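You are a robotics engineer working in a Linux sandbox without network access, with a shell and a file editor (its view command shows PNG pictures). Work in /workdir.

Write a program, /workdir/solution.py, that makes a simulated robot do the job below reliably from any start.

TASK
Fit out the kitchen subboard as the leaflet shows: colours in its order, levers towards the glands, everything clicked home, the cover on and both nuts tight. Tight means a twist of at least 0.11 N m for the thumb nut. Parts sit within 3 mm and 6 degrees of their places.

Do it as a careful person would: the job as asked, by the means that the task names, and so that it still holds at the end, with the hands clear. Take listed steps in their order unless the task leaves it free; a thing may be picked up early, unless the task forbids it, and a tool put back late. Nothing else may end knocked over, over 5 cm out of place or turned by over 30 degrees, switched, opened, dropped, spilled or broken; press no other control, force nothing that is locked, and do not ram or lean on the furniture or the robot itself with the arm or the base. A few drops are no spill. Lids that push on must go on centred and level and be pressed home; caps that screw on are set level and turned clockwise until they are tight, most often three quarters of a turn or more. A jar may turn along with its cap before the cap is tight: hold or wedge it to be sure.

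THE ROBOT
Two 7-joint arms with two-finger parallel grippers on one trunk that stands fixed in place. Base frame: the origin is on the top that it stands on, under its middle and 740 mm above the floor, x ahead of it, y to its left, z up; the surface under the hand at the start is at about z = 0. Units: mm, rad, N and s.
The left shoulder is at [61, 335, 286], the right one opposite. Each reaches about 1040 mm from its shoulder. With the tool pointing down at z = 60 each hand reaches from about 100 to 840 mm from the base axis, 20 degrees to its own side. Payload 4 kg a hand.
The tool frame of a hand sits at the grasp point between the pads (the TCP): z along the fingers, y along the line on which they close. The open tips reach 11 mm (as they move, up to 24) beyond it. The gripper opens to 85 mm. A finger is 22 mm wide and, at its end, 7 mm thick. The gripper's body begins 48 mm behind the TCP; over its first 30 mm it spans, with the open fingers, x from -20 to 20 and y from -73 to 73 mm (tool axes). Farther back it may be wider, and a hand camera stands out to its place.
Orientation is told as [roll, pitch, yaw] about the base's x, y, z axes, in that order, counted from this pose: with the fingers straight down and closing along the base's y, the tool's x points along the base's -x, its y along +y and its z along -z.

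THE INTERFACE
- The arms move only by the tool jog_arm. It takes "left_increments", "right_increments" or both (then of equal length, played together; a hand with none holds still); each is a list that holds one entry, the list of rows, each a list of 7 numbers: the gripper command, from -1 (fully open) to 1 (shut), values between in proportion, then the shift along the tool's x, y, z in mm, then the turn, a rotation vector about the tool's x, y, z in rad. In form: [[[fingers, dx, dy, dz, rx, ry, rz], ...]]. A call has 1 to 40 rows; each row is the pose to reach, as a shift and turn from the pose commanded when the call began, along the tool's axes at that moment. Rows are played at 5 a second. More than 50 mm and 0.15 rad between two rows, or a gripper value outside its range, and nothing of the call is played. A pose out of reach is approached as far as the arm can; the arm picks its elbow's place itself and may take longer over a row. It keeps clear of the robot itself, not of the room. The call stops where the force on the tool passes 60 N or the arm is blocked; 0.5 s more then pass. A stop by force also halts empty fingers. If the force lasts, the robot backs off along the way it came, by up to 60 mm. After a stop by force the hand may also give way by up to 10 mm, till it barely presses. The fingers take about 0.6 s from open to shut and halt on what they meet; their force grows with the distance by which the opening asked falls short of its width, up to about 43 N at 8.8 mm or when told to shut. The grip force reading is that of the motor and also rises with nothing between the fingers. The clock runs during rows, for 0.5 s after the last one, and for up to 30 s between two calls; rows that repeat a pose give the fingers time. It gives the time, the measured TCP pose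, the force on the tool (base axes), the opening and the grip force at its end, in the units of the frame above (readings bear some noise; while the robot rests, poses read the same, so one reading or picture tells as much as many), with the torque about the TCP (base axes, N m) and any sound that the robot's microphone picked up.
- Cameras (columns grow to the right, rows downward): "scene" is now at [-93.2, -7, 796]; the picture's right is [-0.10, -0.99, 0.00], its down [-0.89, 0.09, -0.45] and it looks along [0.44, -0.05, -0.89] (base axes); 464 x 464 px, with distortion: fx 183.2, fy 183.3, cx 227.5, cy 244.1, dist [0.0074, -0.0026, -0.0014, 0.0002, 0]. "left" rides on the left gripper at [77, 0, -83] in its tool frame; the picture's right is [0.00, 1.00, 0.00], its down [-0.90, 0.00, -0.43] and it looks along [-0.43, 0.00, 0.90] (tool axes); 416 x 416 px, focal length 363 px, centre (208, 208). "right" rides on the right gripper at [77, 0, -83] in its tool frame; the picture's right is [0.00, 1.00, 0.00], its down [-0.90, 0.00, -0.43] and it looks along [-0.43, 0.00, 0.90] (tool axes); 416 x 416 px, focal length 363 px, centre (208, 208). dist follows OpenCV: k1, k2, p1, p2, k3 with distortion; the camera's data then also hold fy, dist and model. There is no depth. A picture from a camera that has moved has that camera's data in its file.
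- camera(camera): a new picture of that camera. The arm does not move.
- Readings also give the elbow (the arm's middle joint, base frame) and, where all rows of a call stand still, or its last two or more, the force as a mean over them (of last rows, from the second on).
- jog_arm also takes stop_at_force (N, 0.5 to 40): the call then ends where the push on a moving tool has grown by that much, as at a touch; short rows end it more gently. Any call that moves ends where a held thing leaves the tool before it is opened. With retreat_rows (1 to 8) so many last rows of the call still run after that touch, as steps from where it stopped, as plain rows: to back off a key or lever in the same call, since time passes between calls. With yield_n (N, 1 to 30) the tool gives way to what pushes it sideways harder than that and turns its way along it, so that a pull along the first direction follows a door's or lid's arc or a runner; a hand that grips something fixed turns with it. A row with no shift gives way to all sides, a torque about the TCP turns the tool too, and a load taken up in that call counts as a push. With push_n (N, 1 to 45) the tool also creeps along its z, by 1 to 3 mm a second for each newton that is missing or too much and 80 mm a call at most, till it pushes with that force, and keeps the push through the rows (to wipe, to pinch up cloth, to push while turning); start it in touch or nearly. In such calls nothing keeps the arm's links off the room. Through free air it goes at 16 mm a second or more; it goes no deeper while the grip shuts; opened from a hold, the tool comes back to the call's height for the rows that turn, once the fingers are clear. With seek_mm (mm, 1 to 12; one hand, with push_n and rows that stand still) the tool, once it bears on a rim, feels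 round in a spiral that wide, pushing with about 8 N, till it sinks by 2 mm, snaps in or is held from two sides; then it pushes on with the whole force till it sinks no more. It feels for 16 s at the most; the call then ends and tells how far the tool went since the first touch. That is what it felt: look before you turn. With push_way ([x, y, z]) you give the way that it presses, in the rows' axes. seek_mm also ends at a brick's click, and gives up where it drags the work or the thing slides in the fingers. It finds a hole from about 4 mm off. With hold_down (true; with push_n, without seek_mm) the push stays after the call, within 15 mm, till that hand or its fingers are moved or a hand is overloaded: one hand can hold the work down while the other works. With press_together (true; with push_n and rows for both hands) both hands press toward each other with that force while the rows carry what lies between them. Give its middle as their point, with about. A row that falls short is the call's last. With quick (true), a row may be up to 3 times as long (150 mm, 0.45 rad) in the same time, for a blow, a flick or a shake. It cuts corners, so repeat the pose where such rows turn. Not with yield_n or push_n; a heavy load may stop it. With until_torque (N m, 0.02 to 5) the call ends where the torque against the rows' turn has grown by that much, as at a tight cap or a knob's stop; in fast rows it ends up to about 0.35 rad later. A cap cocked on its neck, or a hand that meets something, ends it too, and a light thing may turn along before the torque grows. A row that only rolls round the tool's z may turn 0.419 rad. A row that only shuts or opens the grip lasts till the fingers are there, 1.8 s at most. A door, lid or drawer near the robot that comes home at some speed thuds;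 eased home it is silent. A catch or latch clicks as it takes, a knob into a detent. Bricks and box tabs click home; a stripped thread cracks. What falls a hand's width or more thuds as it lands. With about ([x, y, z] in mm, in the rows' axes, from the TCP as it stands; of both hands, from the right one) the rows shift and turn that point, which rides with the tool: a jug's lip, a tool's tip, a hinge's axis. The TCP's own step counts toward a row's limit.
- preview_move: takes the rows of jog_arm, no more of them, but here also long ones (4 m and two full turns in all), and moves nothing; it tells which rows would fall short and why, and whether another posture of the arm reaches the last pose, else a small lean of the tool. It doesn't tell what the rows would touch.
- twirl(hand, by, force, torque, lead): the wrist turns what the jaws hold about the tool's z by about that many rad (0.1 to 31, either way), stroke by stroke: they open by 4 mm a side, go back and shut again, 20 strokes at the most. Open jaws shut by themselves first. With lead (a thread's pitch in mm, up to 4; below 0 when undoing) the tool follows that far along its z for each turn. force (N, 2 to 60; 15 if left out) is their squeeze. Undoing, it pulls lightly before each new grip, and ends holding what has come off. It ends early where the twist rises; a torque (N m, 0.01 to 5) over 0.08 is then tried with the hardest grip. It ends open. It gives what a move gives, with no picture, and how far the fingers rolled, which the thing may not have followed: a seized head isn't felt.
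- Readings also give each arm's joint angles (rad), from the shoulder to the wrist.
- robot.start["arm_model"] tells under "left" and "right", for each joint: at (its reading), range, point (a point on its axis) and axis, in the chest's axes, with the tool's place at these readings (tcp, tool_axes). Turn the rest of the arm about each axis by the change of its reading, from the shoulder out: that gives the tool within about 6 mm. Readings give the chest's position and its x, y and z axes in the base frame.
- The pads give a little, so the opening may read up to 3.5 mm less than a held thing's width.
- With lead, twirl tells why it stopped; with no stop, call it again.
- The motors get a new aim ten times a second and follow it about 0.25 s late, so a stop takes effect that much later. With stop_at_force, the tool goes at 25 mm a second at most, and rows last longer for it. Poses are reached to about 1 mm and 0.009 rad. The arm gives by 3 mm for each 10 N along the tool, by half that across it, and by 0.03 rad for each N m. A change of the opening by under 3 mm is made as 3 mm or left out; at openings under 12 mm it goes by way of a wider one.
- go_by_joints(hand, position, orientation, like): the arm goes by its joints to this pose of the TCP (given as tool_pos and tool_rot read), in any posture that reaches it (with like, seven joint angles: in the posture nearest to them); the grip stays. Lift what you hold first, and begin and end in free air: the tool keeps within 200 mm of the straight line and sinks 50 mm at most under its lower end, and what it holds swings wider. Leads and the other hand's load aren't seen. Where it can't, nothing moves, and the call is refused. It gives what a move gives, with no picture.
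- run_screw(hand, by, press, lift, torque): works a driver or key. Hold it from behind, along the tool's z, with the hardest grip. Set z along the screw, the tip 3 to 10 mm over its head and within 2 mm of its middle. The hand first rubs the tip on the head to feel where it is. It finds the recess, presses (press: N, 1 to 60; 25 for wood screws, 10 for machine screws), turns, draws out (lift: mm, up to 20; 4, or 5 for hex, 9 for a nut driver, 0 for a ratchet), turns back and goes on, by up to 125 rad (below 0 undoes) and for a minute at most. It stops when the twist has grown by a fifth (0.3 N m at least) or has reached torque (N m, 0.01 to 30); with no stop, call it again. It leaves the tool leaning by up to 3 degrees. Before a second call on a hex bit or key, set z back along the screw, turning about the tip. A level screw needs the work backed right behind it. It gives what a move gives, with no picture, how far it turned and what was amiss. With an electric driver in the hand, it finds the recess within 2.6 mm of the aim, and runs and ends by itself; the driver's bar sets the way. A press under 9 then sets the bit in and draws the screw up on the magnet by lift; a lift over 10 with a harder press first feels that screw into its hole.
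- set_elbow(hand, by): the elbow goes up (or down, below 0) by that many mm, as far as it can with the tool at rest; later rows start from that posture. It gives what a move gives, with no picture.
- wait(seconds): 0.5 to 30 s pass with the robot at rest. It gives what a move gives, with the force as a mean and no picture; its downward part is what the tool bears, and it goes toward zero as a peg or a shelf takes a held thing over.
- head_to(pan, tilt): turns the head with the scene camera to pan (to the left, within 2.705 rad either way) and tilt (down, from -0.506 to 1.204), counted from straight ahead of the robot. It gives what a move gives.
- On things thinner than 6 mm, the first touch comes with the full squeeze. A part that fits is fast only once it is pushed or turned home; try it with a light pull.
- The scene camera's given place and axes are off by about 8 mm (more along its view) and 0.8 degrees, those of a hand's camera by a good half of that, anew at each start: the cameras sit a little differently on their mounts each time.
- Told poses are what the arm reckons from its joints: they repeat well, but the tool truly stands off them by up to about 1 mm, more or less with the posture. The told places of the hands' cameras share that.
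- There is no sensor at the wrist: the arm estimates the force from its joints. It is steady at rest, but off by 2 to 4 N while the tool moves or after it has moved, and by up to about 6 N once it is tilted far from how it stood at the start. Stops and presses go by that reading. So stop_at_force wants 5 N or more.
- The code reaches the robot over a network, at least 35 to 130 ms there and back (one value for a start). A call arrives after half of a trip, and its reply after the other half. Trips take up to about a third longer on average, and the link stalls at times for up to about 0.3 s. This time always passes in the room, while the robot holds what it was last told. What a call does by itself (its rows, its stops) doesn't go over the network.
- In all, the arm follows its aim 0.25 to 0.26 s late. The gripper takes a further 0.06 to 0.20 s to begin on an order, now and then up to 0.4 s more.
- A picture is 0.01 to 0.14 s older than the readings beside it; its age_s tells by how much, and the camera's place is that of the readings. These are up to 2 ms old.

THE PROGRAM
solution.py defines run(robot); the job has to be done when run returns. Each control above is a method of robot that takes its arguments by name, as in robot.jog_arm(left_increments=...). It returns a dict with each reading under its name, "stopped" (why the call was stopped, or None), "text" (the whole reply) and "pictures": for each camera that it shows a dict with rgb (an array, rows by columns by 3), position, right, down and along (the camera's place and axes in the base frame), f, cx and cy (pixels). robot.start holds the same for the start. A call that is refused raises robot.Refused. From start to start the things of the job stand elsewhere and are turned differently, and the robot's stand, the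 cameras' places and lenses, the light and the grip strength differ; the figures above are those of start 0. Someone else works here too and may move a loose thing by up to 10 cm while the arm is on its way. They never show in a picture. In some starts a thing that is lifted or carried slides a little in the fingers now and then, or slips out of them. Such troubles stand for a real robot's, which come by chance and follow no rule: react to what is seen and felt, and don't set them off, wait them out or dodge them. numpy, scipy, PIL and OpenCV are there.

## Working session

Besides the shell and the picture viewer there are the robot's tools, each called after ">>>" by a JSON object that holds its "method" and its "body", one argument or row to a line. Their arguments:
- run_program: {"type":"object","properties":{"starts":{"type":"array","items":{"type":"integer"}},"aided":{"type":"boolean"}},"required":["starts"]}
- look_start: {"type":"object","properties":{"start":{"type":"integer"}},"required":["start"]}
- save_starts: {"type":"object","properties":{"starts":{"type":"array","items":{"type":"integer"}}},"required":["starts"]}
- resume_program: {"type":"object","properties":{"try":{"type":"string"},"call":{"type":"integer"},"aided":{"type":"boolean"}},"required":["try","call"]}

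Start 0 reads:
clock: 0.0
left_tool_pos: [441.7, 127.8, 335.6]
left_tool_rot: [0.0, 0.0, 0.0]
left_wrist_force: [0.0, 0.0, 0.0]
left_ft_torque: [0.0, 0.0, 0.0]
left_gripper_width: 85.1
left_grip_force: 0.0
left_joint angles: [0.115, 0.339, -0.532, 1.405, 0.171, 1.443, 2.498]
left_elbow: [196.1, 320.2, 684.2]
right_tool_pos: [492.9, -228.3, 289.6]
right_tool_rot: [0.0, 0.0, 0.002]
right_wrist_force: [0.0, 0.0, 0.0]
right_ft_torque: [0.0, 0.0, 0.0]
right_gripper_width: 85.1
right_grip_force: 0.1
right_joint angles: [-0.361, 0.497, -0.935, 1.473, 0.401, 1.374, 2.548]
right_elbow: [240.9, -407.2, 657.9]
chest position: [-0.0, -0.1, 285.9]
chest axes: [[1.0, 0.0, 0.0], [0.0, 1.0, 0.0], [0.0, 0.0, 1.0]]
head pan, tilt: [-0.105, 1.108]
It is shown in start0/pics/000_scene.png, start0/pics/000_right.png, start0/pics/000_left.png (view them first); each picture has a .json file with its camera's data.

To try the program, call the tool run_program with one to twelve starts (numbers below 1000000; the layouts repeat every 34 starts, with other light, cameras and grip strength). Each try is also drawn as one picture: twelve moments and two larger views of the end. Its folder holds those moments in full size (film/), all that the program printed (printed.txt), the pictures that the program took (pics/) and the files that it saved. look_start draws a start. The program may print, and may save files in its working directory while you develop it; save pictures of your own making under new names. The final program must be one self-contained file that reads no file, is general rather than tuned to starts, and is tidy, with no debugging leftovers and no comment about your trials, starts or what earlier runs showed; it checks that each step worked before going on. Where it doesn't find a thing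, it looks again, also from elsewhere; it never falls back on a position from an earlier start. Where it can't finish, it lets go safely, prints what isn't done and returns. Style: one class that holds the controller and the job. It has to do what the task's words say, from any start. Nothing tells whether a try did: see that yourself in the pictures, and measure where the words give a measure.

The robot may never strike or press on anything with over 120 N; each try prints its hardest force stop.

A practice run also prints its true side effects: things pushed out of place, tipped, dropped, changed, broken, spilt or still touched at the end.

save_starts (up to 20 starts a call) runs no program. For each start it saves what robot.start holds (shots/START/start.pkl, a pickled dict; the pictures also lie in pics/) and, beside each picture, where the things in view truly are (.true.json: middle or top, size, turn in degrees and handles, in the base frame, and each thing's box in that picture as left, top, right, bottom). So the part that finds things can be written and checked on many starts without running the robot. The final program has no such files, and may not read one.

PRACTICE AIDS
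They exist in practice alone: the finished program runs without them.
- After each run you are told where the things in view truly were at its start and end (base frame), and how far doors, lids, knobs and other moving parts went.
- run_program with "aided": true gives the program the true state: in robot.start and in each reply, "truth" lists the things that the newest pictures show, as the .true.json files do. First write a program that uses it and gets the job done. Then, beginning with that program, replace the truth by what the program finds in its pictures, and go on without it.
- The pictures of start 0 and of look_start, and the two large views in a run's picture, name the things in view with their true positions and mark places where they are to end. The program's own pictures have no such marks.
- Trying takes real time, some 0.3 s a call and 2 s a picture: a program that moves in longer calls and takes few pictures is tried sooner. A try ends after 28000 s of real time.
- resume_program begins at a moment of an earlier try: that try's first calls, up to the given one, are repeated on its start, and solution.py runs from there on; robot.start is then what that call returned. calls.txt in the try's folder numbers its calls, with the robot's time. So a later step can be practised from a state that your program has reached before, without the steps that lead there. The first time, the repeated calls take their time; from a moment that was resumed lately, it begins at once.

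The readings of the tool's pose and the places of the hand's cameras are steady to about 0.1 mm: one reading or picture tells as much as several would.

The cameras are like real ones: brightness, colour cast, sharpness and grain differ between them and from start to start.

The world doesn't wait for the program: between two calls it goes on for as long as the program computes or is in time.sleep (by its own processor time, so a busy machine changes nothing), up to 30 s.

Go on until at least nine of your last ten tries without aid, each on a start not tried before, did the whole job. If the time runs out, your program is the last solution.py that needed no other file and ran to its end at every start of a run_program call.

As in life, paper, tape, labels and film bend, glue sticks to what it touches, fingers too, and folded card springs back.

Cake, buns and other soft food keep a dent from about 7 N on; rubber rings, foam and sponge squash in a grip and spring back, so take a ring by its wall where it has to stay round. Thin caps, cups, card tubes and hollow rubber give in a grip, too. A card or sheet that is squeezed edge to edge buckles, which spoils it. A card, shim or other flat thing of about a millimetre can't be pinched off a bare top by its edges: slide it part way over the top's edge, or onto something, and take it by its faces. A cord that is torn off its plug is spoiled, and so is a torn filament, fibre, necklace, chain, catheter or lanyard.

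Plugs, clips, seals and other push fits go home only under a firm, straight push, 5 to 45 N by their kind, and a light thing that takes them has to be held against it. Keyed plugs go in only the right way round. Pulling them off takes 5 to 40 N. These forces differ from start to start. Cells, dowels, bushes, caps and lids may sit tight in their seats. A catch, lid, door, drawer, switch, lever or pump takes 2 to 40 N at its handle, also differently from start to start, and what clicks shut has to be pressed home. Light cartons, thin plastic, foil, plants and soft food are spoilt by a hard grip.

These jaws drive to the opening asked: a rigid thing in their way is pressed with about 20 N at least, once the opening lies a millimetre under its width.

```bash
cd /workdir; ls -laR . | head -60; cat start0/pics/*.json; nproc; free -g
```

```text
.:
total 16
drwxr-xr-x  4 agent agent 4096 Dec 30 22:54 .
drwxr-xr-x 22 root  root  4096 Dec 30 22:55 ..
drwxr-xr-x  2 agent agent 4096 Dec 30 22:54 pics
drwxr-xr-x  3 agent agent 4096 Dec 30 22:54 start0

./pics:
total 8
drwxr-xr-x 2 agent agent 4096 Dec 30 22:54 .
drwxr-xr-x 4 agent agent 4096 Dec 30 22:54 ..

./start0:
total 12
drwxr-xr-x 3 agent agent 4096 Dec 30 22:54 .
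drwxr-xr-x 4 agent agent 4096 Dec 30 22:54 ..
drwxr-xr-x 2 agent agent 4096 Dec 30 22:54 pics

./start0/pics:
total 844
drwxr-xr-x 2 agent agent   4096 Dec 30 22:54 .
drwxr-xr-x 3 agent agent   4096 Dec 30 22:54 ..
-rw-r--r-- 1 agent agent    193 Jan  1  1970 000_left.json
-rw-r--r-- 1 agent agent 242448 Jan  1  1970 000_left.png
-rw-r--r-- 1 agent agent    195 Jan  1  1970 000_right.json
-rw-r--r-- 1 agent agent 230772 Jan  1  1970 000_right.png
-rw-r--r-- 1 agent agent    272 Jan  1  1970 000_scene.json
-rw-r--r-- 1 agent agent 362369 Jan  1  1970 000_scene.png
{"position": [366.2, 127.8, 418.4], "right": [0.0002, 1.0, -0.0008], "down": [0.9031, 0.0001, 0.4294], "along": [0.4294, -0.0008, -0.9031], "f": 363.0, "cx": 208.0, "cy": 208.0, "age_s": 0.136}{"position": [415.2, -228.2, 372.3], "right": [-0.0005, 1.0, -0.0003], "down": [0.9031, 0.0006, 0.4294], "along": [0.4294, -0.0001, -0.9031], "f": 363.0, "cx": 208.0, "cy": 208.0, "age_s": 0.128}{"position": [-93.2, -7.0, 796.0], "right": [-0.1043, -0.9945, 0.0], "down": [-0.8899, 0.0934, -0.4464], "along": [0.444, -0.0466, -0.8948], "f": 183.2, "cx": 227.5, "cy": 244.1, "fy": 183.3, "dist": [0.0074, -0.0026, -0.0014, 0.0002, 0], "model": "radial", "age_s": 0.11}2
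               total        used        free      shared  buff/cache   available
Mem:               3           0           3           0           0           3
Swap:              0           0           0
```

View /workdir/start0/pics/000_scene.png

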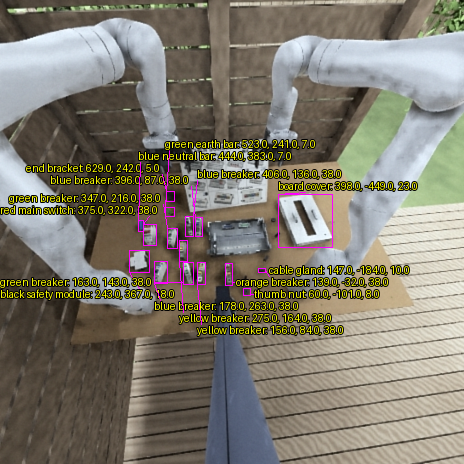

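View /workdir/start0/pics/000_right.png

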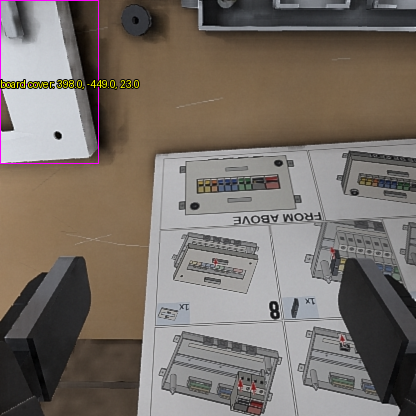

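View /workdir/start0/pics/000_left.png

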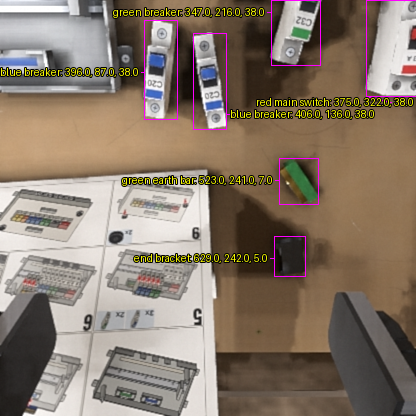

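>>> {"method": "save_starts", "body": {
  "starts": [0,1,2,3,4,5,6,7,8,9,10,11,12,13,14,15,16,17,18,19]
}}

```text
shots/0: start.pkl, pics/000_scene.true.json, pics/000_right.true.json, pics/000_left.true.json
shots/1: start.pkl, pics/000_scene.true.json, pics/000_right.true.json, pics/000_left.true.json
shots/2: start.pkl, pics/000_scene.true.json, pics/000_right.true.json, pics/000_left.true.json
shots/3: start.pkl, pics/000_scene.true.json, pics/000_right.true.json, pics/000_left.true.json
shots/4: start.pkl, pics/000_scene.true.json, pics/000_right.true.json, pics/000_left.true.json
shots/5: start.pkl, pics/000_scene.true.json, pics/000_right.true.json, pics/000_left.true.json
shots/6: start.pkl, pics/000_scene.true.json, pics/000_right.true.json, pics/000_left.true.json
shots/7: start.pkl, pics/000_scene.true.json, pics/000_right.true.json, pics/000_left.true.json
shots/8: start.pkl, pics/000_scene.true.json, pics/000_right.true.json, pics/000_left.true.json
shots/9: start.pkl, pics/000_scene.true.json, pics/000_right.true.json, pics/000_left.true.json
shots/10: start.pkl, pics/000_scene.true.json, pics/000_right.true.json, pics/000_left.true.json
shots/11: start.pkl, pics/000_scene.true.json, pics/000_right.true.json, pics/000_left.true.json
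shots/12: start.pkl, pics/000_scene.true.json, pics/000_right.true.json, pics/000_left.true.json
shots/13: start.pkl, pics/000_scene.true.json, pics/000_right.true.json, pics/000_left.true.json
shots/14: start.pkl, pics/000_scene.true.json, pics/000_right.true.json, pics/000_left.true.json
shots/15: start.pkl, pics/000_scene.true.json, pics/000_right.true.json, pics/000_left.true.json
shots/16: start.pkl, pics/000_scene.true.json, pics/000_right.true.json, pics/000_left.true.json
shots/17: start.pkl, pics/000_scene.true.json, pics/000_right.true.json, pics/000_left.true.json
shots/18: start.pkl, pics/000_scene.true.json, pics/000_right.true.json, pics/000_left.true.json
shots/19: start.pkl, pics/000_scene.true.json, pics/000_right.true.json, pics/000_left.true.json
```

>>> {"method": "look_start", "body": {
  "start": 1
}}

```text
clock: 0.0
left_tool_pos: [416.1, 195.6, 299.5]
left_tool_rot: [0.0, -0.001, 0.0]
left_wrist_force: [0.0, 0.0, 0.0]
left_ft_torque: [0.0, 0.0, 0.0]
left_gripper_width: 85.2
left_grip_force: 0.1
left_joint angles: [-0.084, 0.232, -0.553, 1.658, 0.127, 1.286, 2.649]
left_elbow: [153.1, 344.2, 696.1]
right_tool_pos: [474.8, -264.7, 316.1]
right_tool_rot: [0.0, -0.002, 0.0]
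right_wrist_force: [0.0, 0.0, 0.0]
right_ft_torque: [0.0, 0.0, 0.0]
right_gripper_width: 85.2
right_grip_force: 0.0
right_joint angles: [-0.625, 0.583, -1.332, 1.485, 0.565, 1.511, 2.443]
right_elbow: [238.0, -470.9, 640.8]
chest position: [-0.0, 0.1, 285.9]
chest axes: [[1.0, 0.0004, 0.0], [-0.0004, 1.0, 0.0], [0.0, 0.0, 1.0]]
head pan, tilt: [-0.222, 1.147]
pictures: runs/002_start1/pics/000_scene.png, runs/002_start1/pics/000_right.png, runs/002_start1/pics/000_left.png
```

```bash
cd /workdir; ls -R shots/0 runs; cat shots/0/pics/000_scene.true.json; echo; python3 -c "
import pickle
d=pickle.load(open('shots/0/start.pkl','rb'))
for k,v in d.items():
    if k!='pictures': print(k,':',v)
for k,v in d['pictures'].items(): print(k,{a:(b if a!='rgb' else b.shape) for a,b in v.items()})
"; python3 -V; pip list 2>/dev/null
```

```text
runs:
002_start1

runs/002_start1:
pics

runs/002_start1/pics:
000_left.json
000_left.png
000_right.json
000_right.png
000_scene.json
000_scene.png

shots/0:
pics
start.pkl

shots/0/pics:
000_left.json
000_left.png
000_left.true.json
000_right.json
000_right.png
000_right.true.json
000_scene.json
000_scene.png
000_scene.true.json
{"time_s": 0.0, "things": [{"name": "cable gland", "centre": [147.0, -184.0, 10.0], "size": [28.0, 11.0, 20.0], "yaw": -92.0, "tilt": 0, "foot_top_z": [0.0, 20.0], "box": [258, 268, 265, 272]}, {"name": "board cover", "centre": [398.0, -449.0, 23.0], "size": [280.0, 180.0, 46.0], "yaw": 4.0, "tilt": 0, "foot_top_z": [0.0, 46.0], "box": [278, 194, 332, 247]}, {"name": "red main switch", "centre": [375.0, 322.0, 38.0], "size": [36.0, 85.0, 76.0], "yaw": -90.0, "tilt": 0, "foot_top_z": [0.0, 76.0], "box": [143, 224, 156, 245]}, {"name": "black safety module", "centre": [243.0, 367.0, 18.0], "size": [36.0, 85.0, 76.0],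 "yaw": 101.0, "tilt": 90, "foot_top_z": [0.0, 36.0], "box": [129, 250, 149, 272]}, {"name": "green breaker", "centre": [347.0, 216.0, 38.0], "size": [18.0, 85.0, 76.0], "yaw": -102.0, "tilt": 0, "foot_top_z": [0.0, 76.0], "box": [167, 228, 177, 248]}, {"name": "green breaker", "centre": [163.0, 143.0, 38.0], "size": [18.0, 85.0, 76.0], "yaw": -78.0, "tilt": 0, "foot_top_z": [0.0, 76.0], "box": [183, 262, 193, 284]}, {"name": "blue breaker", "centre": [396.0, 87.0, 38.0], "size": [18.0, 85.0, 76.0], "yaw": -99.0, "tilt": 0, "foot_top_z": [0.0, 76.0], "box": [195, 217, 202, 236]}, {"name": "blue breaker", "centre": [178.0, 263.0, 38.0], "size": [18.0, 85.0, 76.0], "yaw": -108.0, "tilt": 0, "foot_top_z": [0.0, 76.0], "box": [154, 261, 167, 283]}, {"name": "blue breaker", "centre": [406.0, 136.0, 38.0], "size": [18.0, 85.0, 76.0], "yaw": -80.0, "tilt": 0, "foot_top_z": [0.0, 76.0], "box": [185, 216, 193, 236]}, {"name": "orange breaker", "centre": [139.0, -32.0, 38.0], "size": [18.0, 85.0, 76.0], "yaw": -89.0, "tilt": 0, "foot_top_z": [0.0, 76.0], "box": [225, 263, 232, 285]}, {"name": "yellow breaker", "centre": [275.0, 164.0, 38.0], "size": [18.0, 85.0, 76.0], "yaw": -93.0, "tilt": 0, "foot_top_z": [0.0, 76.0], "box": [179, 240, 187, 261]}, {"name": "yellow breaker", "centre": [156.0, 84.0, 38.0], "size": [18.0, 85.0, 76.0], "yaw": -102.0, "tilt": 0, "foot_top_z": [0.0, 76.0], "box": [197, 262, 205, 284]}, {"name": "end bracket", "centre": [629.0, 242.0, 5.0], "size": [10.0, 52.0, 34.0], "yaw": 102.0, "tilt": 90, "foot_top_z": [0.0, 10.0], "box": [166, 191, 174, 201]}, {"name": "blue neutral bar", "centre": [444.0, 383.0, 7.0], "size": [56.0, 14.0, 21.0], "yaw": -169.0, "tilt": 90, "foot_top_z": [0.0, 14.0], "box": [138, 220, 143, 231]}, {"name": "green earth bar", "centre":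 [523.0, 241.0, 7.0], "size": [56.0, 14.0, 21.0], "yaw": 37.0, "tilt": 90, "foot_top_z": [0.0, 14.0], "box": [165, 207, 174, 216]}, {"name": "thumb nut", "centre": [60.0, -101.0, 8.0], "size": [26.0, 25.0, 16.0], "yaw": 38.0, "tilt": 0, "foot_top_z": [0.0, 16.0], "box": [243, 288, 250, 295]}]}
stopped : None
text : clock: 0.0
left_tool_pos: [441.7, 127.8, 335.6]
left_tool_rot: [0.0, 0.0, 0.0]
left_wrist_force: [0.0, 0.0, 0.0]
left_ft_torque: [0.0, 0.0, 0.0]
left_gripper_width: 85.1
left_grip_force: 0.0
left_joint angles: [0.115, 0.339, -0.532, 1.405, 0.171, 1.443, 2.498]
left_elbow: [196.1, 320.2, 684.2]
right_tool_pos: [492.9, -228.3, 289.6]
right_tool_rot: [0.0, 0.0, 0.002]
right_wrist_force: [0.0, 0.0, 0.0]
right_ft_torque: [0.0, 0.0, 0.0]
right_gripper_width: 85.1
right_grip_force: 0.1
right_joint angles: [-0.361, 0.497, -0.935, 1.473, 0.401, 1.374, 2.548]
right_elbow: [240.9, -407.2, 657.9]
chest position: [-0.0, -0.1, 285.9]
chest axes: [[1.0, 0.0, 0.0], [0.0, 1.0, 0.0], [0.0, 0.0, 1.0]]
head pan, tilt: [-0.105, 1.108]
clock : 0.0
left_tool_pos : [441.7, 127.8, 335.6]
left_tool_rot : [0.0, 0.0, 0.0]
left_wrist_force : [0.0, 0.0, 0.0]
left_ft_torque : [0.0, 0.0, 0.0]
left_gripper_width : 85.1
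left_grip_force : 0.0
left_joint angles : [0.115, 0.339, -0.532, 1.405, 0.171, 1.443, 2.498]
left_elbow : [196.1, 320.2, 684.2]
right_tool_pos : [492.9, -228.3, 289.6]
right_tool_rot : [0.0, 0.0, 0.002]
right_wrist_force : [0.0, 0.0, 0.0]
right_ft_torque : [0.0, 0.0, 0.0]
right_gripper_width : 85.1
right_grip_force : 0.1
right_joint angles : [-0.361, 0.497, -0.935, 1.473, 0.401, 1.374, 2.548]
right_elbow : [240.9, -407.2, 657.9]
chest position : [-0.0, -0.1, 285.9]
chest axes : [[1.0, 0.0, 0.0], [0.0, 1.0, 0.0], [0.0, 0.0, 1.0]]
head pan, tilt : [-0.105, 1.108]
arm_model : {'left': {'at': [0.11537, 0.33824, -0.53233, 1.40569, 0.17069, 1.44356, 2.49669], 'range': [[-3.05433, 3.05433], [-2.19911, 2.19911], [-3.05433, 3.05433], [0.03491, 2.53073], [-3.05433, 3.05433], [-2.04204, 2.04204], [-3.05433, 3.05433]], 'point': [[60.0, 330.0, -128.3], [60.6, 335.3, 0.0], [130.7, 333.6, 198.5], [196.4, 320.5, 398.0], [358.0, 191.2, 372.6], [441.8, 127.9, 359.2], [441.7, 127.8, 191.7]], 'axis': [[0.0, 0.0, -1.0], [0.1152, 0.9933, 0.0], [0.3296, -0.0382, 0.9434], [0.5749, 0.8007, -0.1684], [0.7929, -0.596, -0.127], [0.6008, 0.7994, 0.0], [-0.0001, 0.0001, -1.0]], 'slides': [False, False, False, False, False, False, False], 'tcp': [441.7, 127.8, 49.7], 'tool_axes': [[-1.0, -0.0003, 0.0001], [-0.0003, 1.0, 0.0001], [-0.0001, 0.0001, -1.0]]}, 'right': {'at': [-0.36041, 0.49672, -0.93515, 1.47253, 0.40108, 1.37427, 2.54818], 'range': [[-3.05433, 3.05433], [-2.19911, 2.19911], [-3.05433, 3.05433], [0.03491, 2.53073], [-3.05433, 3.05433], [-2.04204, 2.04204], [-3.05433, 3.05433]], 'point': [[60.0, -330.0, -128.3], [58.1, -335.0, 0.0], [149.7, -376.4, 185.0], [240.6, -406.6, 372.4], [407.0, -286.9, 334.2], [493.0, -228.5, 313.5], [492.8, -228.3, 146.0]], 'axis': [[0.0, 0.0, 1.0], [0.3527, 0.9357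, 0.0], [-0.4459, 0.1681, -0.8792], [-0.4525, 0.8051, 0.3834], [-0.8123, -0.5496, 0.1952], [-0.5603, 0.8283, 0.0005], [0.0003, -0.0004, 1.0]], 'slides': [False, False, False, False, False, False, False], 'tcp': [492.8, -228.3, 4.0], 'tool_axes': [[-1.0, -0.0013, 0.0003], [-0.0013, 1.0, 0.0004], [-0.0003, 0.0004, -1.0]]}}
scene {'position': array([-93.2,  -7. , 796. ]), 'right': array([-0.1043, -0.9945,  0.    ]), 'down': array([-0.8899,  0.0934, -0.4464]), 'along': array([ 0.444 , -0.0466, -0.8948]), 'f': 183.2, 'cx': 227.5, 'cy': 244.1, 'fy': 183.3, 'dist': array([ 0.0074, -0.0026, -0.0014,  0.0002,  0.    ]), 'model': 'radial', 'age_s': 0.11, 'rgb': (464, 464, 3)}
right {'position': array([ 415.2, -228.2,  372.3]), 'right': array([-5.e-04,  1.e+00, -3.e-04]), 'down': array([9.031e-01, 6.000e-04, 4.294e-01]), 'along': array([ 4.294e-01, -1.000e-04, -9.031e-01]), 'f': 363.0, 'cx': 208.0, 'cy': 208.0, 'age_s': 0.128, 'rgb': (416, 416, 3)}
left {'position': array([366.2, 127.8, 418.4]), 'right': array([ 2.e-04,  1.e+00, -8.e-04]), 'down': array([9.031e-01, 1.000e-04, 4.294e-01]), 'along': array([ 4.294e-01, -8.000e-04, -9.031e-01]), 'f': 363.0, 'cx': 208.0, 'cy': 208.0, 'age_s': 0.136, 'rgb': (416, 416, 3)}
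Python 3.13.15
```

View /workdir/runs/002_start1/pics/000_scene.png

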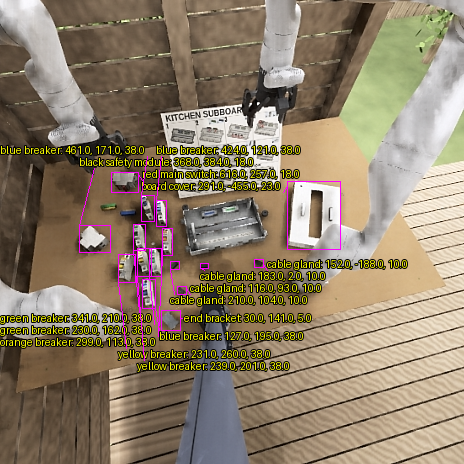

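```bash
cd /workdir; python3 -c "
import json,glob
for s in range(20):
    seen={}
    for c in ['scene','left','right']:
        d=json.load(open(f'shots/{s}/pics/000_{c}.true.json'))
        for t in d['things']:
            seen[(t['name'],tuple(t.get('centre',[])))]=t
    if s<4:
      print('---',s)
      for k,t in sorted(seen.items()):
        print('  ',{a:b for a,b in t.items() if a!='box'})
    else: print(s, sorted(set(k[0] for k in seen)))
"; python3 -c "
import cv2,scipy,numpy,PIL;print(cv2.__version__,scipy.__version__,numpy.__version__,PIL.__version__)"; python3 -c "import torch" ; python3 -c "import sklearn"; python3 -c "import matplotlib"; python3 -c "import numba"; which gcc g++ cc; lscpu | head -40
python3 - <<E
from PIL import Image
im=Image.new('RGB',(1500,1500))
for i in range(6):
    a=Image.open(f'/workdir/shots/{i}/pics/000_scene.png').crop((70,100,370,350)).resize((750,625),Image.LANCZOS).crop((0,75,750,575))
    im.paste(a,((i%2)*750,(i//2)*500))
im.save('/tmp/a.png')
E
```

```text
--- 0
   {'name': 'black safety module', 'centre': [243.0, 367.0, 18.0], 'size': [36.0, 85.0, 76.0], 'yaw': 101.0, 'tilt': 90, 'foot_top_z': [0.0, 36.0]}
   {'name': 'blue breaker', 'centre': [178.0, 263.0, 38.0], 'size': [18.0, 85.0, 76.0], 'yaw': -108.0, 'tilt': 0, 'foot_top_z': [0.0, 76.0]}
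   {'name': 'blue breaker', 'centre': [396.0, 87.0, 38.0], 'size': [18.0, 85.0, 76.0], 'yaw': -99.0, 'tilt': 0, 'foot_top_z': [0.0, 76.0]}
   {'name': 'blue breaker', 'centre': [406.0, 136.0, 38.0], 'size': [18.0, 85.0, 76.0], 'yaw': -80.0, 'tilt': 0, 'foot_top_z': [0.0, 76.0]}
   {'name': 'blue neutral bar', 'centre': [444.0, 383.0, 7.0], 'size': [56.0, 14.0, 21.0], 'yaw': -169.0, 'tilt': 90, 'foot_top_z': [0.0, 14.0]}
   {'name': 'board cover', 'centre': [398.0, -449.0, 23.0], 'size': [280.0, 180.0, 46.0], 'yaw': 4.0, 'tilt': 0, 'foot_top_z': [0.0, 46.0]}
   {'name': 'cable gland', 'centre': [147.0, -184.0, 10.0], 'size': [28.0, 11.0, 20.0], 'yaw': -92.0, 'tilt': 0, 'foot_top_z': [0.0, 20.0]}
   {'name': 'end bracket', 'centre': [629.0, 242.0, 5.0], 'size': [10.0, 52.0, 34.0], 'yaw': 102.0, 'tilt': 90, 'foot_top_z': [0.0, 10.0]}
   {'name': 'green breaker', 'centre': [163.0, 143.0, 38.0], 'size': [18.0, 85.0, 76.0], 'yaw': -78.0, 'tilt': 0, 'foot_top_z': [0.0, 76.0]}
   {'name': 'green breaker', 'centre': [347.0, 216.0, 38.0], 'size': [18.0, 85.0, 76.0], 'yaw': -102.0, 'tilt': 0, 'foot_top_z': [0.0, 76.0]}
   {'name': 'green earth bar', 'centre': [523.0, 241.0, 7.0], 'size': [56.0, 14.0, 21.0], 'yaw': 37.0, 'tilt': 90, 'foot_top_z': [0.0, 14.0]}
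   {'name': 'orange breaker', 'centre': [139.0, -32.0, 38.0], 'size': [18.0, 85.0, 76.0], 'yaw': -89.0, 'tilt': 0, 'foot_top_z': [0.0, 76.0]}
   {'name': 'red main switch', 'centre': [375.0, 322.0, 38.0], 'size': [36.0, 85.0, 76.0], 'yaw': -90.0, 'tilt': 0, 'foot_top_z': [0.0, 76.0]}
   {'name': 'thumb nut', 'centre': [60.0, -101.0, 8.0], 'size': [26.0, 25.0, 16.0], 'yaw': 38.0, 'tilt': 0, 'foot_top_z': [0.0, 16.0]}
   {'name': 'yellow breaker', 'centre': [156.0, 84.0, 38.0], 'size': [18.0, 85.0, 76.0], 'yaw': -102.0, 'tilt': 0, 'foot_top_z': [0.0, 76.0]}
   {'name': 'yellow breaker', 'centre': [275.0, 164.0, 38.0], 'size': [18.0, 85.0, 76.0], 'yaw': -93.0, 'tilt': 0, 'foot_top_z': [0.0, 76.0]}
--- 1
   {'name': 'black safety module', 'centre': [368.0, 384.0, 18.0], 'size': [36.0, 85.0, 76.0], 'yaw': 132.0, 'tilt': 90, 'foot_top_z': [0.0, 36.0]}
   {'name': 'blue breaker', 'centre': [127.0, 195.0, 38.0], 'size': [18.0, 85.0, 76.0], 'yaw': -89.0, 'tilt': 0, 'foot_top_z': [0.0, 76.0]}
   {'name': 'blue breaker', 'centre': [424.0, 121.0, 38.0], 'size': [18.0, 85.0, 76.0], 'yaw': -94.0, 'tilt': 0, 'foot_top_z': [0.0, 76.0]}
   {'name': 'blue breaker', 'centre': [461.0, 171.0, 38.0], 'size': [18.0, 85.0, 76.0], 'yaw': -82.0, 'tilt': 0, 'foot_top_z': [0.0, 76.0]}
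   {'name': 'board cover', 'centre': [291.0, -455.0, 23.0], 'size': [280.0, 180.0, 46.0], 'yaw': -24.0, 'tilt': 0, 'foot_top_z': [0.0, 46.0]}
   {'name': 'cable gland', 'centre': [116.0, 93.0, 10.0], 'size': [28.0, 11.0, 20.0], 'yaw': 38.0, 'tilt': 0, 'foot_top_z': [0.0, 20.0]}
   {'name': 'cable gland', 'centre': [152.0, -188.0, 10.0], 'size': [28.0, 11.0, 20.0], 'yaw': 50.0, 'tilt': 0, 'foot_top_z': [0.0, 20.0]}
   {'name': 'cable gland', 'centre': [183.0, 2.0, 10.0], 'size': [28.0, 11.0, 20.0], 'yaw': 79.0, 'tilt': 0, 'foot_top_z': [0.0, 20.0]}
   {'name': 'cable gland', 'centre': [210.0, 104.0, 10.0], 'size': [28.0, 11.0, 20.0], 'yaw': 125.0, 'tilt': 0, 'foot_top_z': [0.0, 20.0]}
   {'name': 'end bracket', 'centre': [30.0, 141.0, 5.0], 'size': [10.0, 52.0, 34.0], 'yaw': 123.0, 'tilt': 90, 'foot_top_z': [0.0, 10.0]}
   {'name': 'green breaker', 'centre': [230.0, 162.0, 38.0], 'size': [18.0, 85.0, 76.0], 'yaw': -90.0, 'tilt': 0, 'foot_top_z': [0.0, 76.0]}
   {'name': 'green breaker', 'centre': [341.0, 210.0, 38.0], 'size': [18.0, 85.0, 76.0], 'yaw': -90.0, 'tilt': 0, 'foot_top_z': [0.0, 76.0]}
   {'name': 'orange breaker', 'centre': [299.0, 113.0, 38.0], 'size': [18.0, 85.0, 76.0], 'yaw': -99.0, 'tilt': 0, 'foot_top_z': [0.0, 76.0]}
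   {'name': 'red main switch', 'centre': [616.0, 257.0, 18.0], 'size': [36.0, 85.0, 76.0], 'yaw': 165.0, 'tilt': 90, 'foot_top_z': [0.0, 36.0]}
   {'name': 'yellow breaker', 'centre': [231.0, 260.0, 38.0], 'size': [18.0, 85.0, 76.0], 'yaw': -106.0, 'tilt': 0, 'foot_top_z': [0.0, 76.0]}
   {'name': 'yellow breaker', 'centre': [239.0, 201.0, 38.0], 'size': [18.0, 85.0, 76.0], 'yaw': -83.0, 'tilt': 0, 'foot_top_z': [0.0, 76.0]}
--- 2
   {'name': 'black safety module', 'centre': [82.0, 131.0, 18.0], 'size': [36.0, 85.0, 76.0], 'yaw': 52.0, 'tilt': 90, 'foot_top_z': [0.0, 36.0]}
   {'name': 'blue breaker', 'centre': [192.0, 251.0, 38.0], 'size': [18.0, 85.0, 76.0], 'yaw': -98.0, 'tilt': 0, 'foot_top_z': [0.0, 76.0]}
   {'name': 'blue breaker', 'centre': [351.0, 115.0, 38.0], 'size': [18.0, 85.0, 76.0], 'yaw': -90.0, 'tilt': 0, 'foot_top_z': [0.0, 76.0]}
   {'name': 'blue breaker', 'centre': [367.0, 171.0, 38.0], 'size': [18.0, 85.0, 76.0], 'yaw': -100.0, 'tilt': 0, 'foot_top_z': [0.0, 76.0]}
   {'name': 'board cover', 'centre': [238.0, -529.0, 23.0], 'size': [280.0, 180.0, 46.0], 'yaw': -162.0, 'tilt': 0, 'foot_top_z': [0.0, 46.0]}
   {'name': 'cable gland', 'centre': [181.0, -232.0, 10.0], 'size': [28.0, 11.0, 20.0], 'yaw': 150.0, 'tilt': 0, 'foot_top_z': [0.0, 20.0]}
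   {'name': 'cable gland', 'centre': [237.0, -320.0, 10.0], 'size': [28.0, 11.0, 20.0], 'yaw': -134.0, 'tilt': 0, 'foot_top_z': [0.0, 20.0]}
   {'name': 'cable gland', 'centre': [403.0, -368.0, 10.0], 'size': [28.0, 11.0, 20.0], 'yaw': 18.0, 'tilt': 0, 'foot_top_z': [0.0, 20.0]}
   {'name': 'cable gland', 'centre': [432.0, -222.0, 10.0], 'size': [28.0, 11.0, 20.0], 'yaw': -38.0, 'tilt': 0, 'foot_top_z': [0.0, 20.0]}
   {'name': 'end bracket', 'centre': [466.0, 79.0, 5.0], 'size': [10.0, 52.0, 34.0], 'yaw': -168.0, 'tilt': 90, 'foot_top_z': [0.0, 10.0]}
   {'name': 'green breaker', 'centre': [238.0, 143.0, 38.0], 'size': [18.0, 85.0, 76.0], 'yaw': -79.0, 'tilt': 0, 'foot_top_z': [0.0, 76.0]}
   {'name': 'green breaker', 'centre': [348.0, 219.0, 38.0], 'size': [18.0, 85.0, 76.0], 'yaw': -87.0, 'tilt': 0, 'foot_top_z': [0.0, 76.0]}
   {'name': 'orange breaker', 'centre': [109.0, 6.0, 38.0], 'size': [18.0, 85.0, 76.0], 'yaw': -68.0, 'tilt': 0, 'foot_top_z': [0.0, 76.0]}
   {'name': 'red main switch', 'centre': [187.0, 353.0, 18.0], 'size': [36.0, 85.0, 76.0], 'yaw': -26.0, 'tilt': 90, 'foot_top_z': [0.0, 36.0]}
   {'name': 'yellow breaker', 'centre': [222.0, 200.0, 38.0], 'size': [18.0, 85.0, 76.0], 'yaw': -82.0, 'tilt': 0, 'foot_top_z': [0.0, 76.0]}
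   {'name': 'yellow breaker', 'centre': [354.0, 280.0, 38.0], 'size': [18.0, 85.0, 76.0], 'yaw': -92.0, 'tilt': 0, 'foot_top_z': [0.0, 76.0]}
--- 3
   {'name': 'blue breaker', 'centre': [198.0, 382.0, 38.0], 'size': [18.0, 85.0, 76.0], 'yaw': -106.0, 'tilt': 0, 'foot_top_z': [0.0, 76.0]}
   {'name': 'blue breaker', 'centre': [336.0, 248.0, 38.0], 'size': [18.0, 85.0, 76.0], 'yaw': -98.0, 'tilt': 0, 'foot_top_z': [0.0, 76.0]}
   {'name': 'blue breaker', 'centre': [347.0, 202.0, 38.0], 'size': [18.0, 85.0, 76.0], 'yaw': -84.0, 'tilt': 0, 'foot_top_z': [0.0, 76.0]}
   {'name': 'blue neutral bar', 'centre': [572.0, 397.0, 7.0], 'size': [56.0, 14.0, 21.0], 'yaw': -163.0, 'tilt': 90, 'foot_top_z': [0.0, 14.0]}
   {'name': 'board cover', 'centre': [385.0, -439.0, 23.0], 'size': [280.0, 180.0, 46.0], 'yaw': 169.0, 'tilt': 0, 'foot_top_z': [0.0, 46.0]}
   {'name': 'cable gland', 'centre': [193.0, -70.0, 10.0], 'size': [28.0, 11.0, 20.0], 'yaw': 58.0, 'tilt': 0, 'foot_top_z': [0.0, 20.0]}
   {'name': 'cable gland', 'centre': [229.0, -244.0, 10.0], 'size': [28.0, 11.0, 20.0], 'yaw': -7.0, 'tilt': 0, 'foot_top_z': [0.0, 20.0]}
   {'name': 'cable gland', 'centre': [377.0, -218.0, 10.0], 'size': [28.0, 11.0, 20.0], 'yaw': 64.0, 'tilt': 0, 'foot_top_z': [0.0, 20.0]}
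   {'name': 'cable gland', 'centre': [428.0, 108.0, 10.0], 'size': [28.0, 11.0, 20.0], 'yaw': -69.0, 'tilt': 0, 'foot_top_z': [0.0, 20.0]}
   {'name': 'end bracket', 'centre': [559.0, 293.0, 5.0], 'size': [10.0, 52.0, 34.0], 'yaw': 78.0, 'tilt': 90, 'foot_top_z': [0.0, 10.0]}
   {'name': 'green breaker', 'centre': [120.0, 188.0, 38.0], 'size': [18.0, 85.0, 76.0], 'yaw': -55.0, 'tilt': 0, 'foot_top_z': [0.0, 76.0]}
   {'name': 'green breaker', 'centre': [344.0, 310.0, 38.0], 'size': [18.0, 85.0, 76.0], 'yaw': -91.0, 'tilt': 0, 'foot_top_z': [0.0, 76.0]}
   {'name': 'orange breaker', 'centre': [146.0, 93.0, 38.0], 'size': [18.0, 85.0, 76.0], 'yaw': -99.0, 'tilt': 0, 'foot_top_z': [0.0, 76.0]}
   {'name': 'red main switch', 'centre': [420.0, 493.0, 18.0], 'size': [36.0, 85.0, 76.0], 'yaw': -126.0, 'tilt': 90, 'foot_top_z': [0.0, 36.0]}
   {'name': 'yellow breaker', 'centre': [168.0, 284.0, 38.0], 'size': [18.0, 85.0, 76.0], 'yaw': -77.0, 'tilt': 0, 'foot_top_z': [0.0, 76.0]}
   {'name': 'yellow breaker', 'centre': [370.0, 361.0, 38.0], 'size': [18.0, 85.0, 76.0], 'yaw': -115.0, 'tilt': 0, 'foot_top_z': [0.0, 76.0]}
4 ['black safety module', 'blue breaker', 'blue neutral bar', 'board cover', 'cable gland', 'end bracket', 'green breaker', 'orange breaker', 'red main switch', 'yellow breaker']
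5 ['black safety module', 'blue breaker', 'board cover', 'cable gland', 'end bracket', 'green breaker', 'orange breaker', 'red main switch', 'yellow breaker']
6 ['black safety module', 'blue breaker', 'blue neutral bar', 'board cover', 'cable gland', 'end bracket', 'green breaker', 'green earth bar', 'orange breaker', 'red main switch', 'yellow breaker']
7 ['black safety module', 'blue breaker', 'board cover', 'cable gland', 'end bracket', 'green breaker', 'orange breaker', 'red main switch', 'yellow breaker']
8 ['black safety module', 'blue breaker', 'blue neutral bar', 'board cover', 'cable gland', 'end bracket', 'green breaker', 'green earth bar', 'orange breaker', 'red main switch', 'yellow breaker']
9 ['black safety module', 'blue breaker', 'blue neutral bar', 'board cover', 'cable gland', 'end bracket', 'green breaker', 'green earth bar', 'orange breaker', 'red main switch', 'yellow breaker']
10 ['black safety module', 'blue breaker', 'board cover', 'cable gland', 'end bracket', 'green breaker', 'orange breaker', 'red main switch', 'yellow breaker']
11 ['black safety module', 'blue breaker', 'board cover', 'cable gland', 'end bracket', 'green breaker', 'orange breaker', 'red main switch', 'yellow breaker']
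12 ['black safety module', 'blue breaker', 'blue neutral bar', 'board cover', 'cable gland', 'end bracket', 'green breaker', 'green earth bar', 'orange breaker', 'red main switch', 'thumb nut', 'yellow breaker']
13 ['black safety module', 'blue breaker', 'blue neutral bar', 'board cover', 'cable gland', 'green breaker', 'green earth bar', 'leaflet', 'orange breaker', 'red main switch', 'thumb nut', 'yellow breaker']
14 ['black safety module', 'blue breaker', 'board cover', 'cable gland', 'end bracket', 'green breaker', 'orange breaker', 'red main switch', 'yellow breaker']
15 ['black safety module', 'blue breaker', 'board cover', 'cable gland', 'end bracket', 'green breaker', 'orange breaker', 'red main switch', 'yellow breaker']
16 ['black safety module', 'blue breaker', 'board cover', 'cable gland', 'end bracket', 'green breaker', 'orange breaker', 'red main switch', 'yellow breaker']
17 ['black safety module', 'blue breaker', 'board cover', 'cable gland', 'end bracket', 'green breaker', 'orange breaker', 'red main switch', 'yellow breaker']
18 ['black safety module', 'blue breaker', 'blue neutral bar', 'board cover', 'cable gland', 'end bracket', 'green breaker', 'green earth bar', 'orange breaker', 'red main switch', 'yellow breaker']
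19 ['black safety module', 'blue breaker', 'board cover', 'cable gland', 'end bracket', 'green breaker', 'orange breaker', 'red main switch', 'yellow breaker']
4.12.0 1.16.1 2.3.5 12.3.0Traceback (most recent call last):
  File "<string>", line 1, in <module>
    import torch
ModuleNotFoundError: No module named 'torch'
Traceback (most recent call last):
  File "<string>", line 1, in <module>
    import sklearn
ModuleNotFoundError: No module named 'sklearn'
Traceback (most recent call last):
  File "<string>", line 1, in <module>
    import matplotlib
ModuleNotFoundError: No module named 'matplotlib'
Traceback (most recent call last):
  File "<string>", line 1, in <module>
    import numba
ModuleNotFoundError: No module named 'numba'
which: no gcc in (/usr/local/sbin:/usr/local/bin:/usr/sbin:/usr/bin:/sbin:/bin)
which: no g++ in (/usr/local/sbin:/usr/local/bin:/usr/sbin:/usr/bin:/sbin:/bin)
which: no cc in (/usr/local/sbin:/usr/local/bin:/usr/sbin:/usr/bin:/sbin:/bin)
bash: lscpu: command not found
```

View /tmp/a.png

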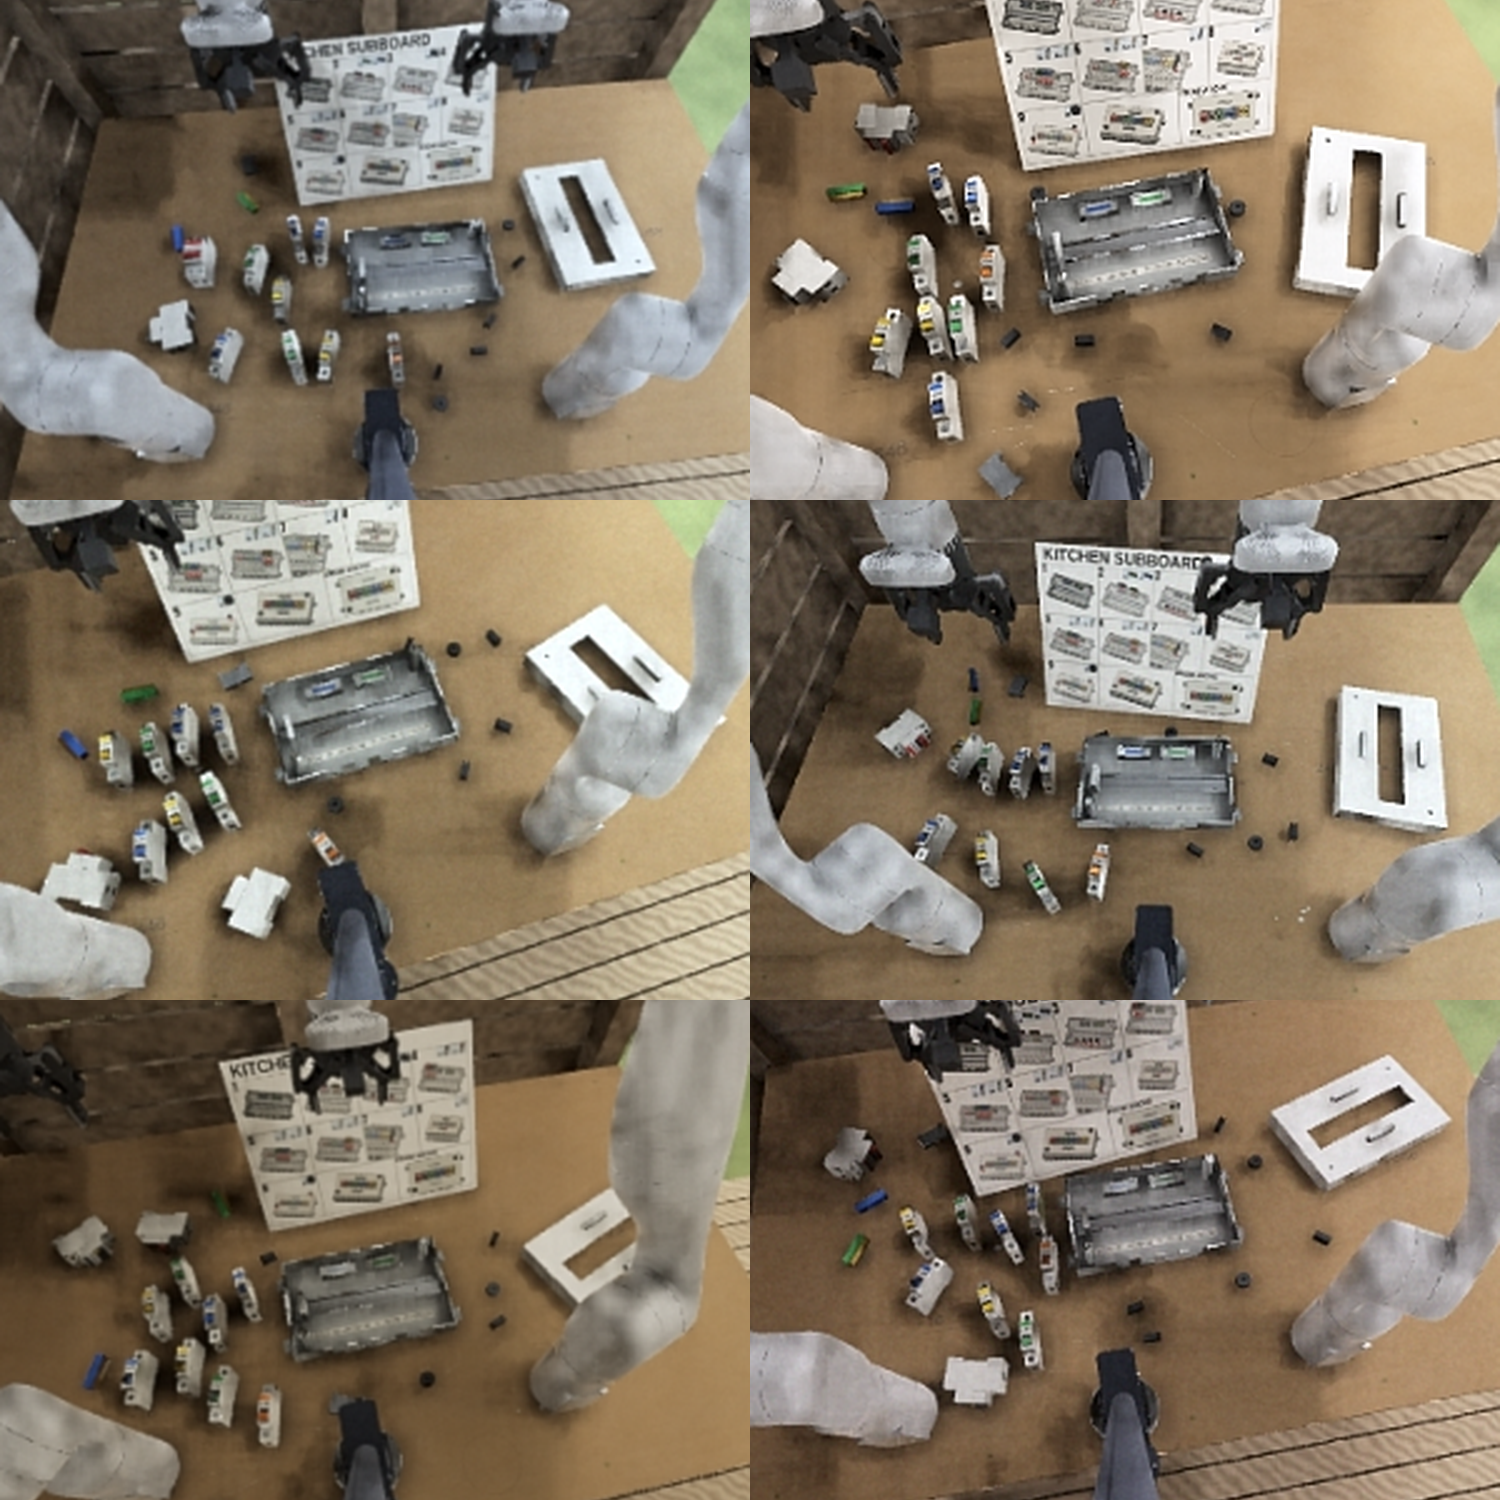

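```bash
cd /workdir; grep -o '{"name": "leaflet[^}]*}' shots/*/pics/*.true.json; grep -oh '"name": "[^"]*"' shots/*/pics/*.true.json | sort | uniq -c
mkdir -p dev; cat > dev/base.py <<'E'
import numpy as np, cv2, json, pickle
from scipy.spatial.transform import Rotation as Rot
R0=np.diag([-1.,1.,-1.])
def rpy2R(r): return Rot.from_euler('xyz',r).as_matrix()@R0
def R2rpy(R): return Rot.from_matrix(R@R0).as_euler('xyz')
def Rz(a): return Rot.from_euler('z',a).as_matrix()
class Ex:
    def __init__(s,robot):
        s.r=robot; s.last=robot.start; s.g={'left':-1,'right':-1}; s.n=0
    def pose(s,h): return np.array(s.last[h+'_tool_pos'],float), rpy2R(s.last[h+'_tool_rot'])
    def go(s,h,p,R,g=None,step=45,rstep=.14,**kw):
        if g is not None: s.g[h]=g
        p0,Ra=s.pose(h)
        d=Ra.T@(np.array(p,float)-p0); w=Rot.from_matrix(Ra.T@R).as_rotvec()
        n=max(1,int(np.ceil(max(np.linalg.norm(d)/step,np.linalg.norm(w)/rstep))))
        rows=[[s.g[h],*(d*k/n),*(w*k/n)] for k in range(1,n+1)]
        rows=[[float(x) for x in r] for r in rows+rows[-1:]]
        s.last=s.r.jog_arm(**{h+'_increments':[rows]},**kw)
        p1,R1=s.pose(h)
        print('go',h,np.round(p,1),'err',np.round(p1-p,1),round(float(np.linalg.norm(Rot.from_matrix(R1.T@R).as_rotvec())),3),s.last['stopped'],'t',s.last['clock'],list(s.last.get('pictures',{})))
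        return s.last
    def pic(s,c,name):
        r=s.r.camera(camera=c)
        pickle.dump(r,open(f'{name}.pkl','wb'))
        return r
E
cat > dev/e1.py <<'E'
def run(robot):
    e=Ex(robot)
    print(robot.start.get('truth'))
    r=e.go('right',[450,-400,330],rpy2R([0,0,0]))
    print(r['text']); print(r.keys())
    e.go('left',[420,-30,330],rpy2R([0,-0.1,0]))
    r=e.pic('left','a0'); print(r['text'],r.keys())
    for i,(x,y,z) in enumerate([(540,50,230),(540,-50,230),(540,-150,230),(620,-150,260),(620,-50,260),(620,50,260)]):
        e.go('left',[x,y,z],rpy2R([0,-0.1,0]))
        r=e.pic('left',f'b{i}')
    for i,(x,y,z) in enumerate([(300,-80,260),(300,-10,150),(300,-140,150)]):
        e.go('left',[x,y,z],rpy2R([0,0.3,0]))
        r=e.pic('left',f'c{i}')
    print(r.get('truth'))
E
cat dev/base.py dev/e1.py > solution.py
```

```text
shots/13/pics/000_left.true.json:{"name": "leaflet", "centre": [613.0, 342.0, 133.0], "size": [420.0, 193.0, 265.0], "yaw": -90.0, "tilt": 0, "foot_top_z": [0.0, 265.0], "box": [0, 220, 295, 416]}
shots/13/pics/000_right.true.json:{"name": "leaflet", "centre": [613.0, 342.0, 133.0], "size": [420.0, 193.0, 265.0], "yaw": -90.0, "tilt": 0, "foot_top_z": [0.0, 265.0], "box": [255, 262, 416, 416]}
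shots/13/pics/000_scene.true.json:{"name": "leaflet", "centre": [613.0, 342.0, 133.0], "size": [420.0, 193.0, 265.0], "yaw": -90.0, "tilt": 0, "foot_top_z": [0.0, 265.0], "box": [195, 97, 303, 203]}
     57 "name": "black safety module"
    174 "name": "blue breaker"
     27 "name": "blue neutral bar"
     60 "name": "board cover"
    195 "name": "cable gland"
     57 "name": "end bracket"
    117 "name": "green breaker"
     21 "name": "green earth bar"
      3 "name": "leaflet"
     60 "name": "orange breaker"
     60 "name": "red main switch"
     12 "name": "thumb nut"
    117 "name": "yellow breaker"
```

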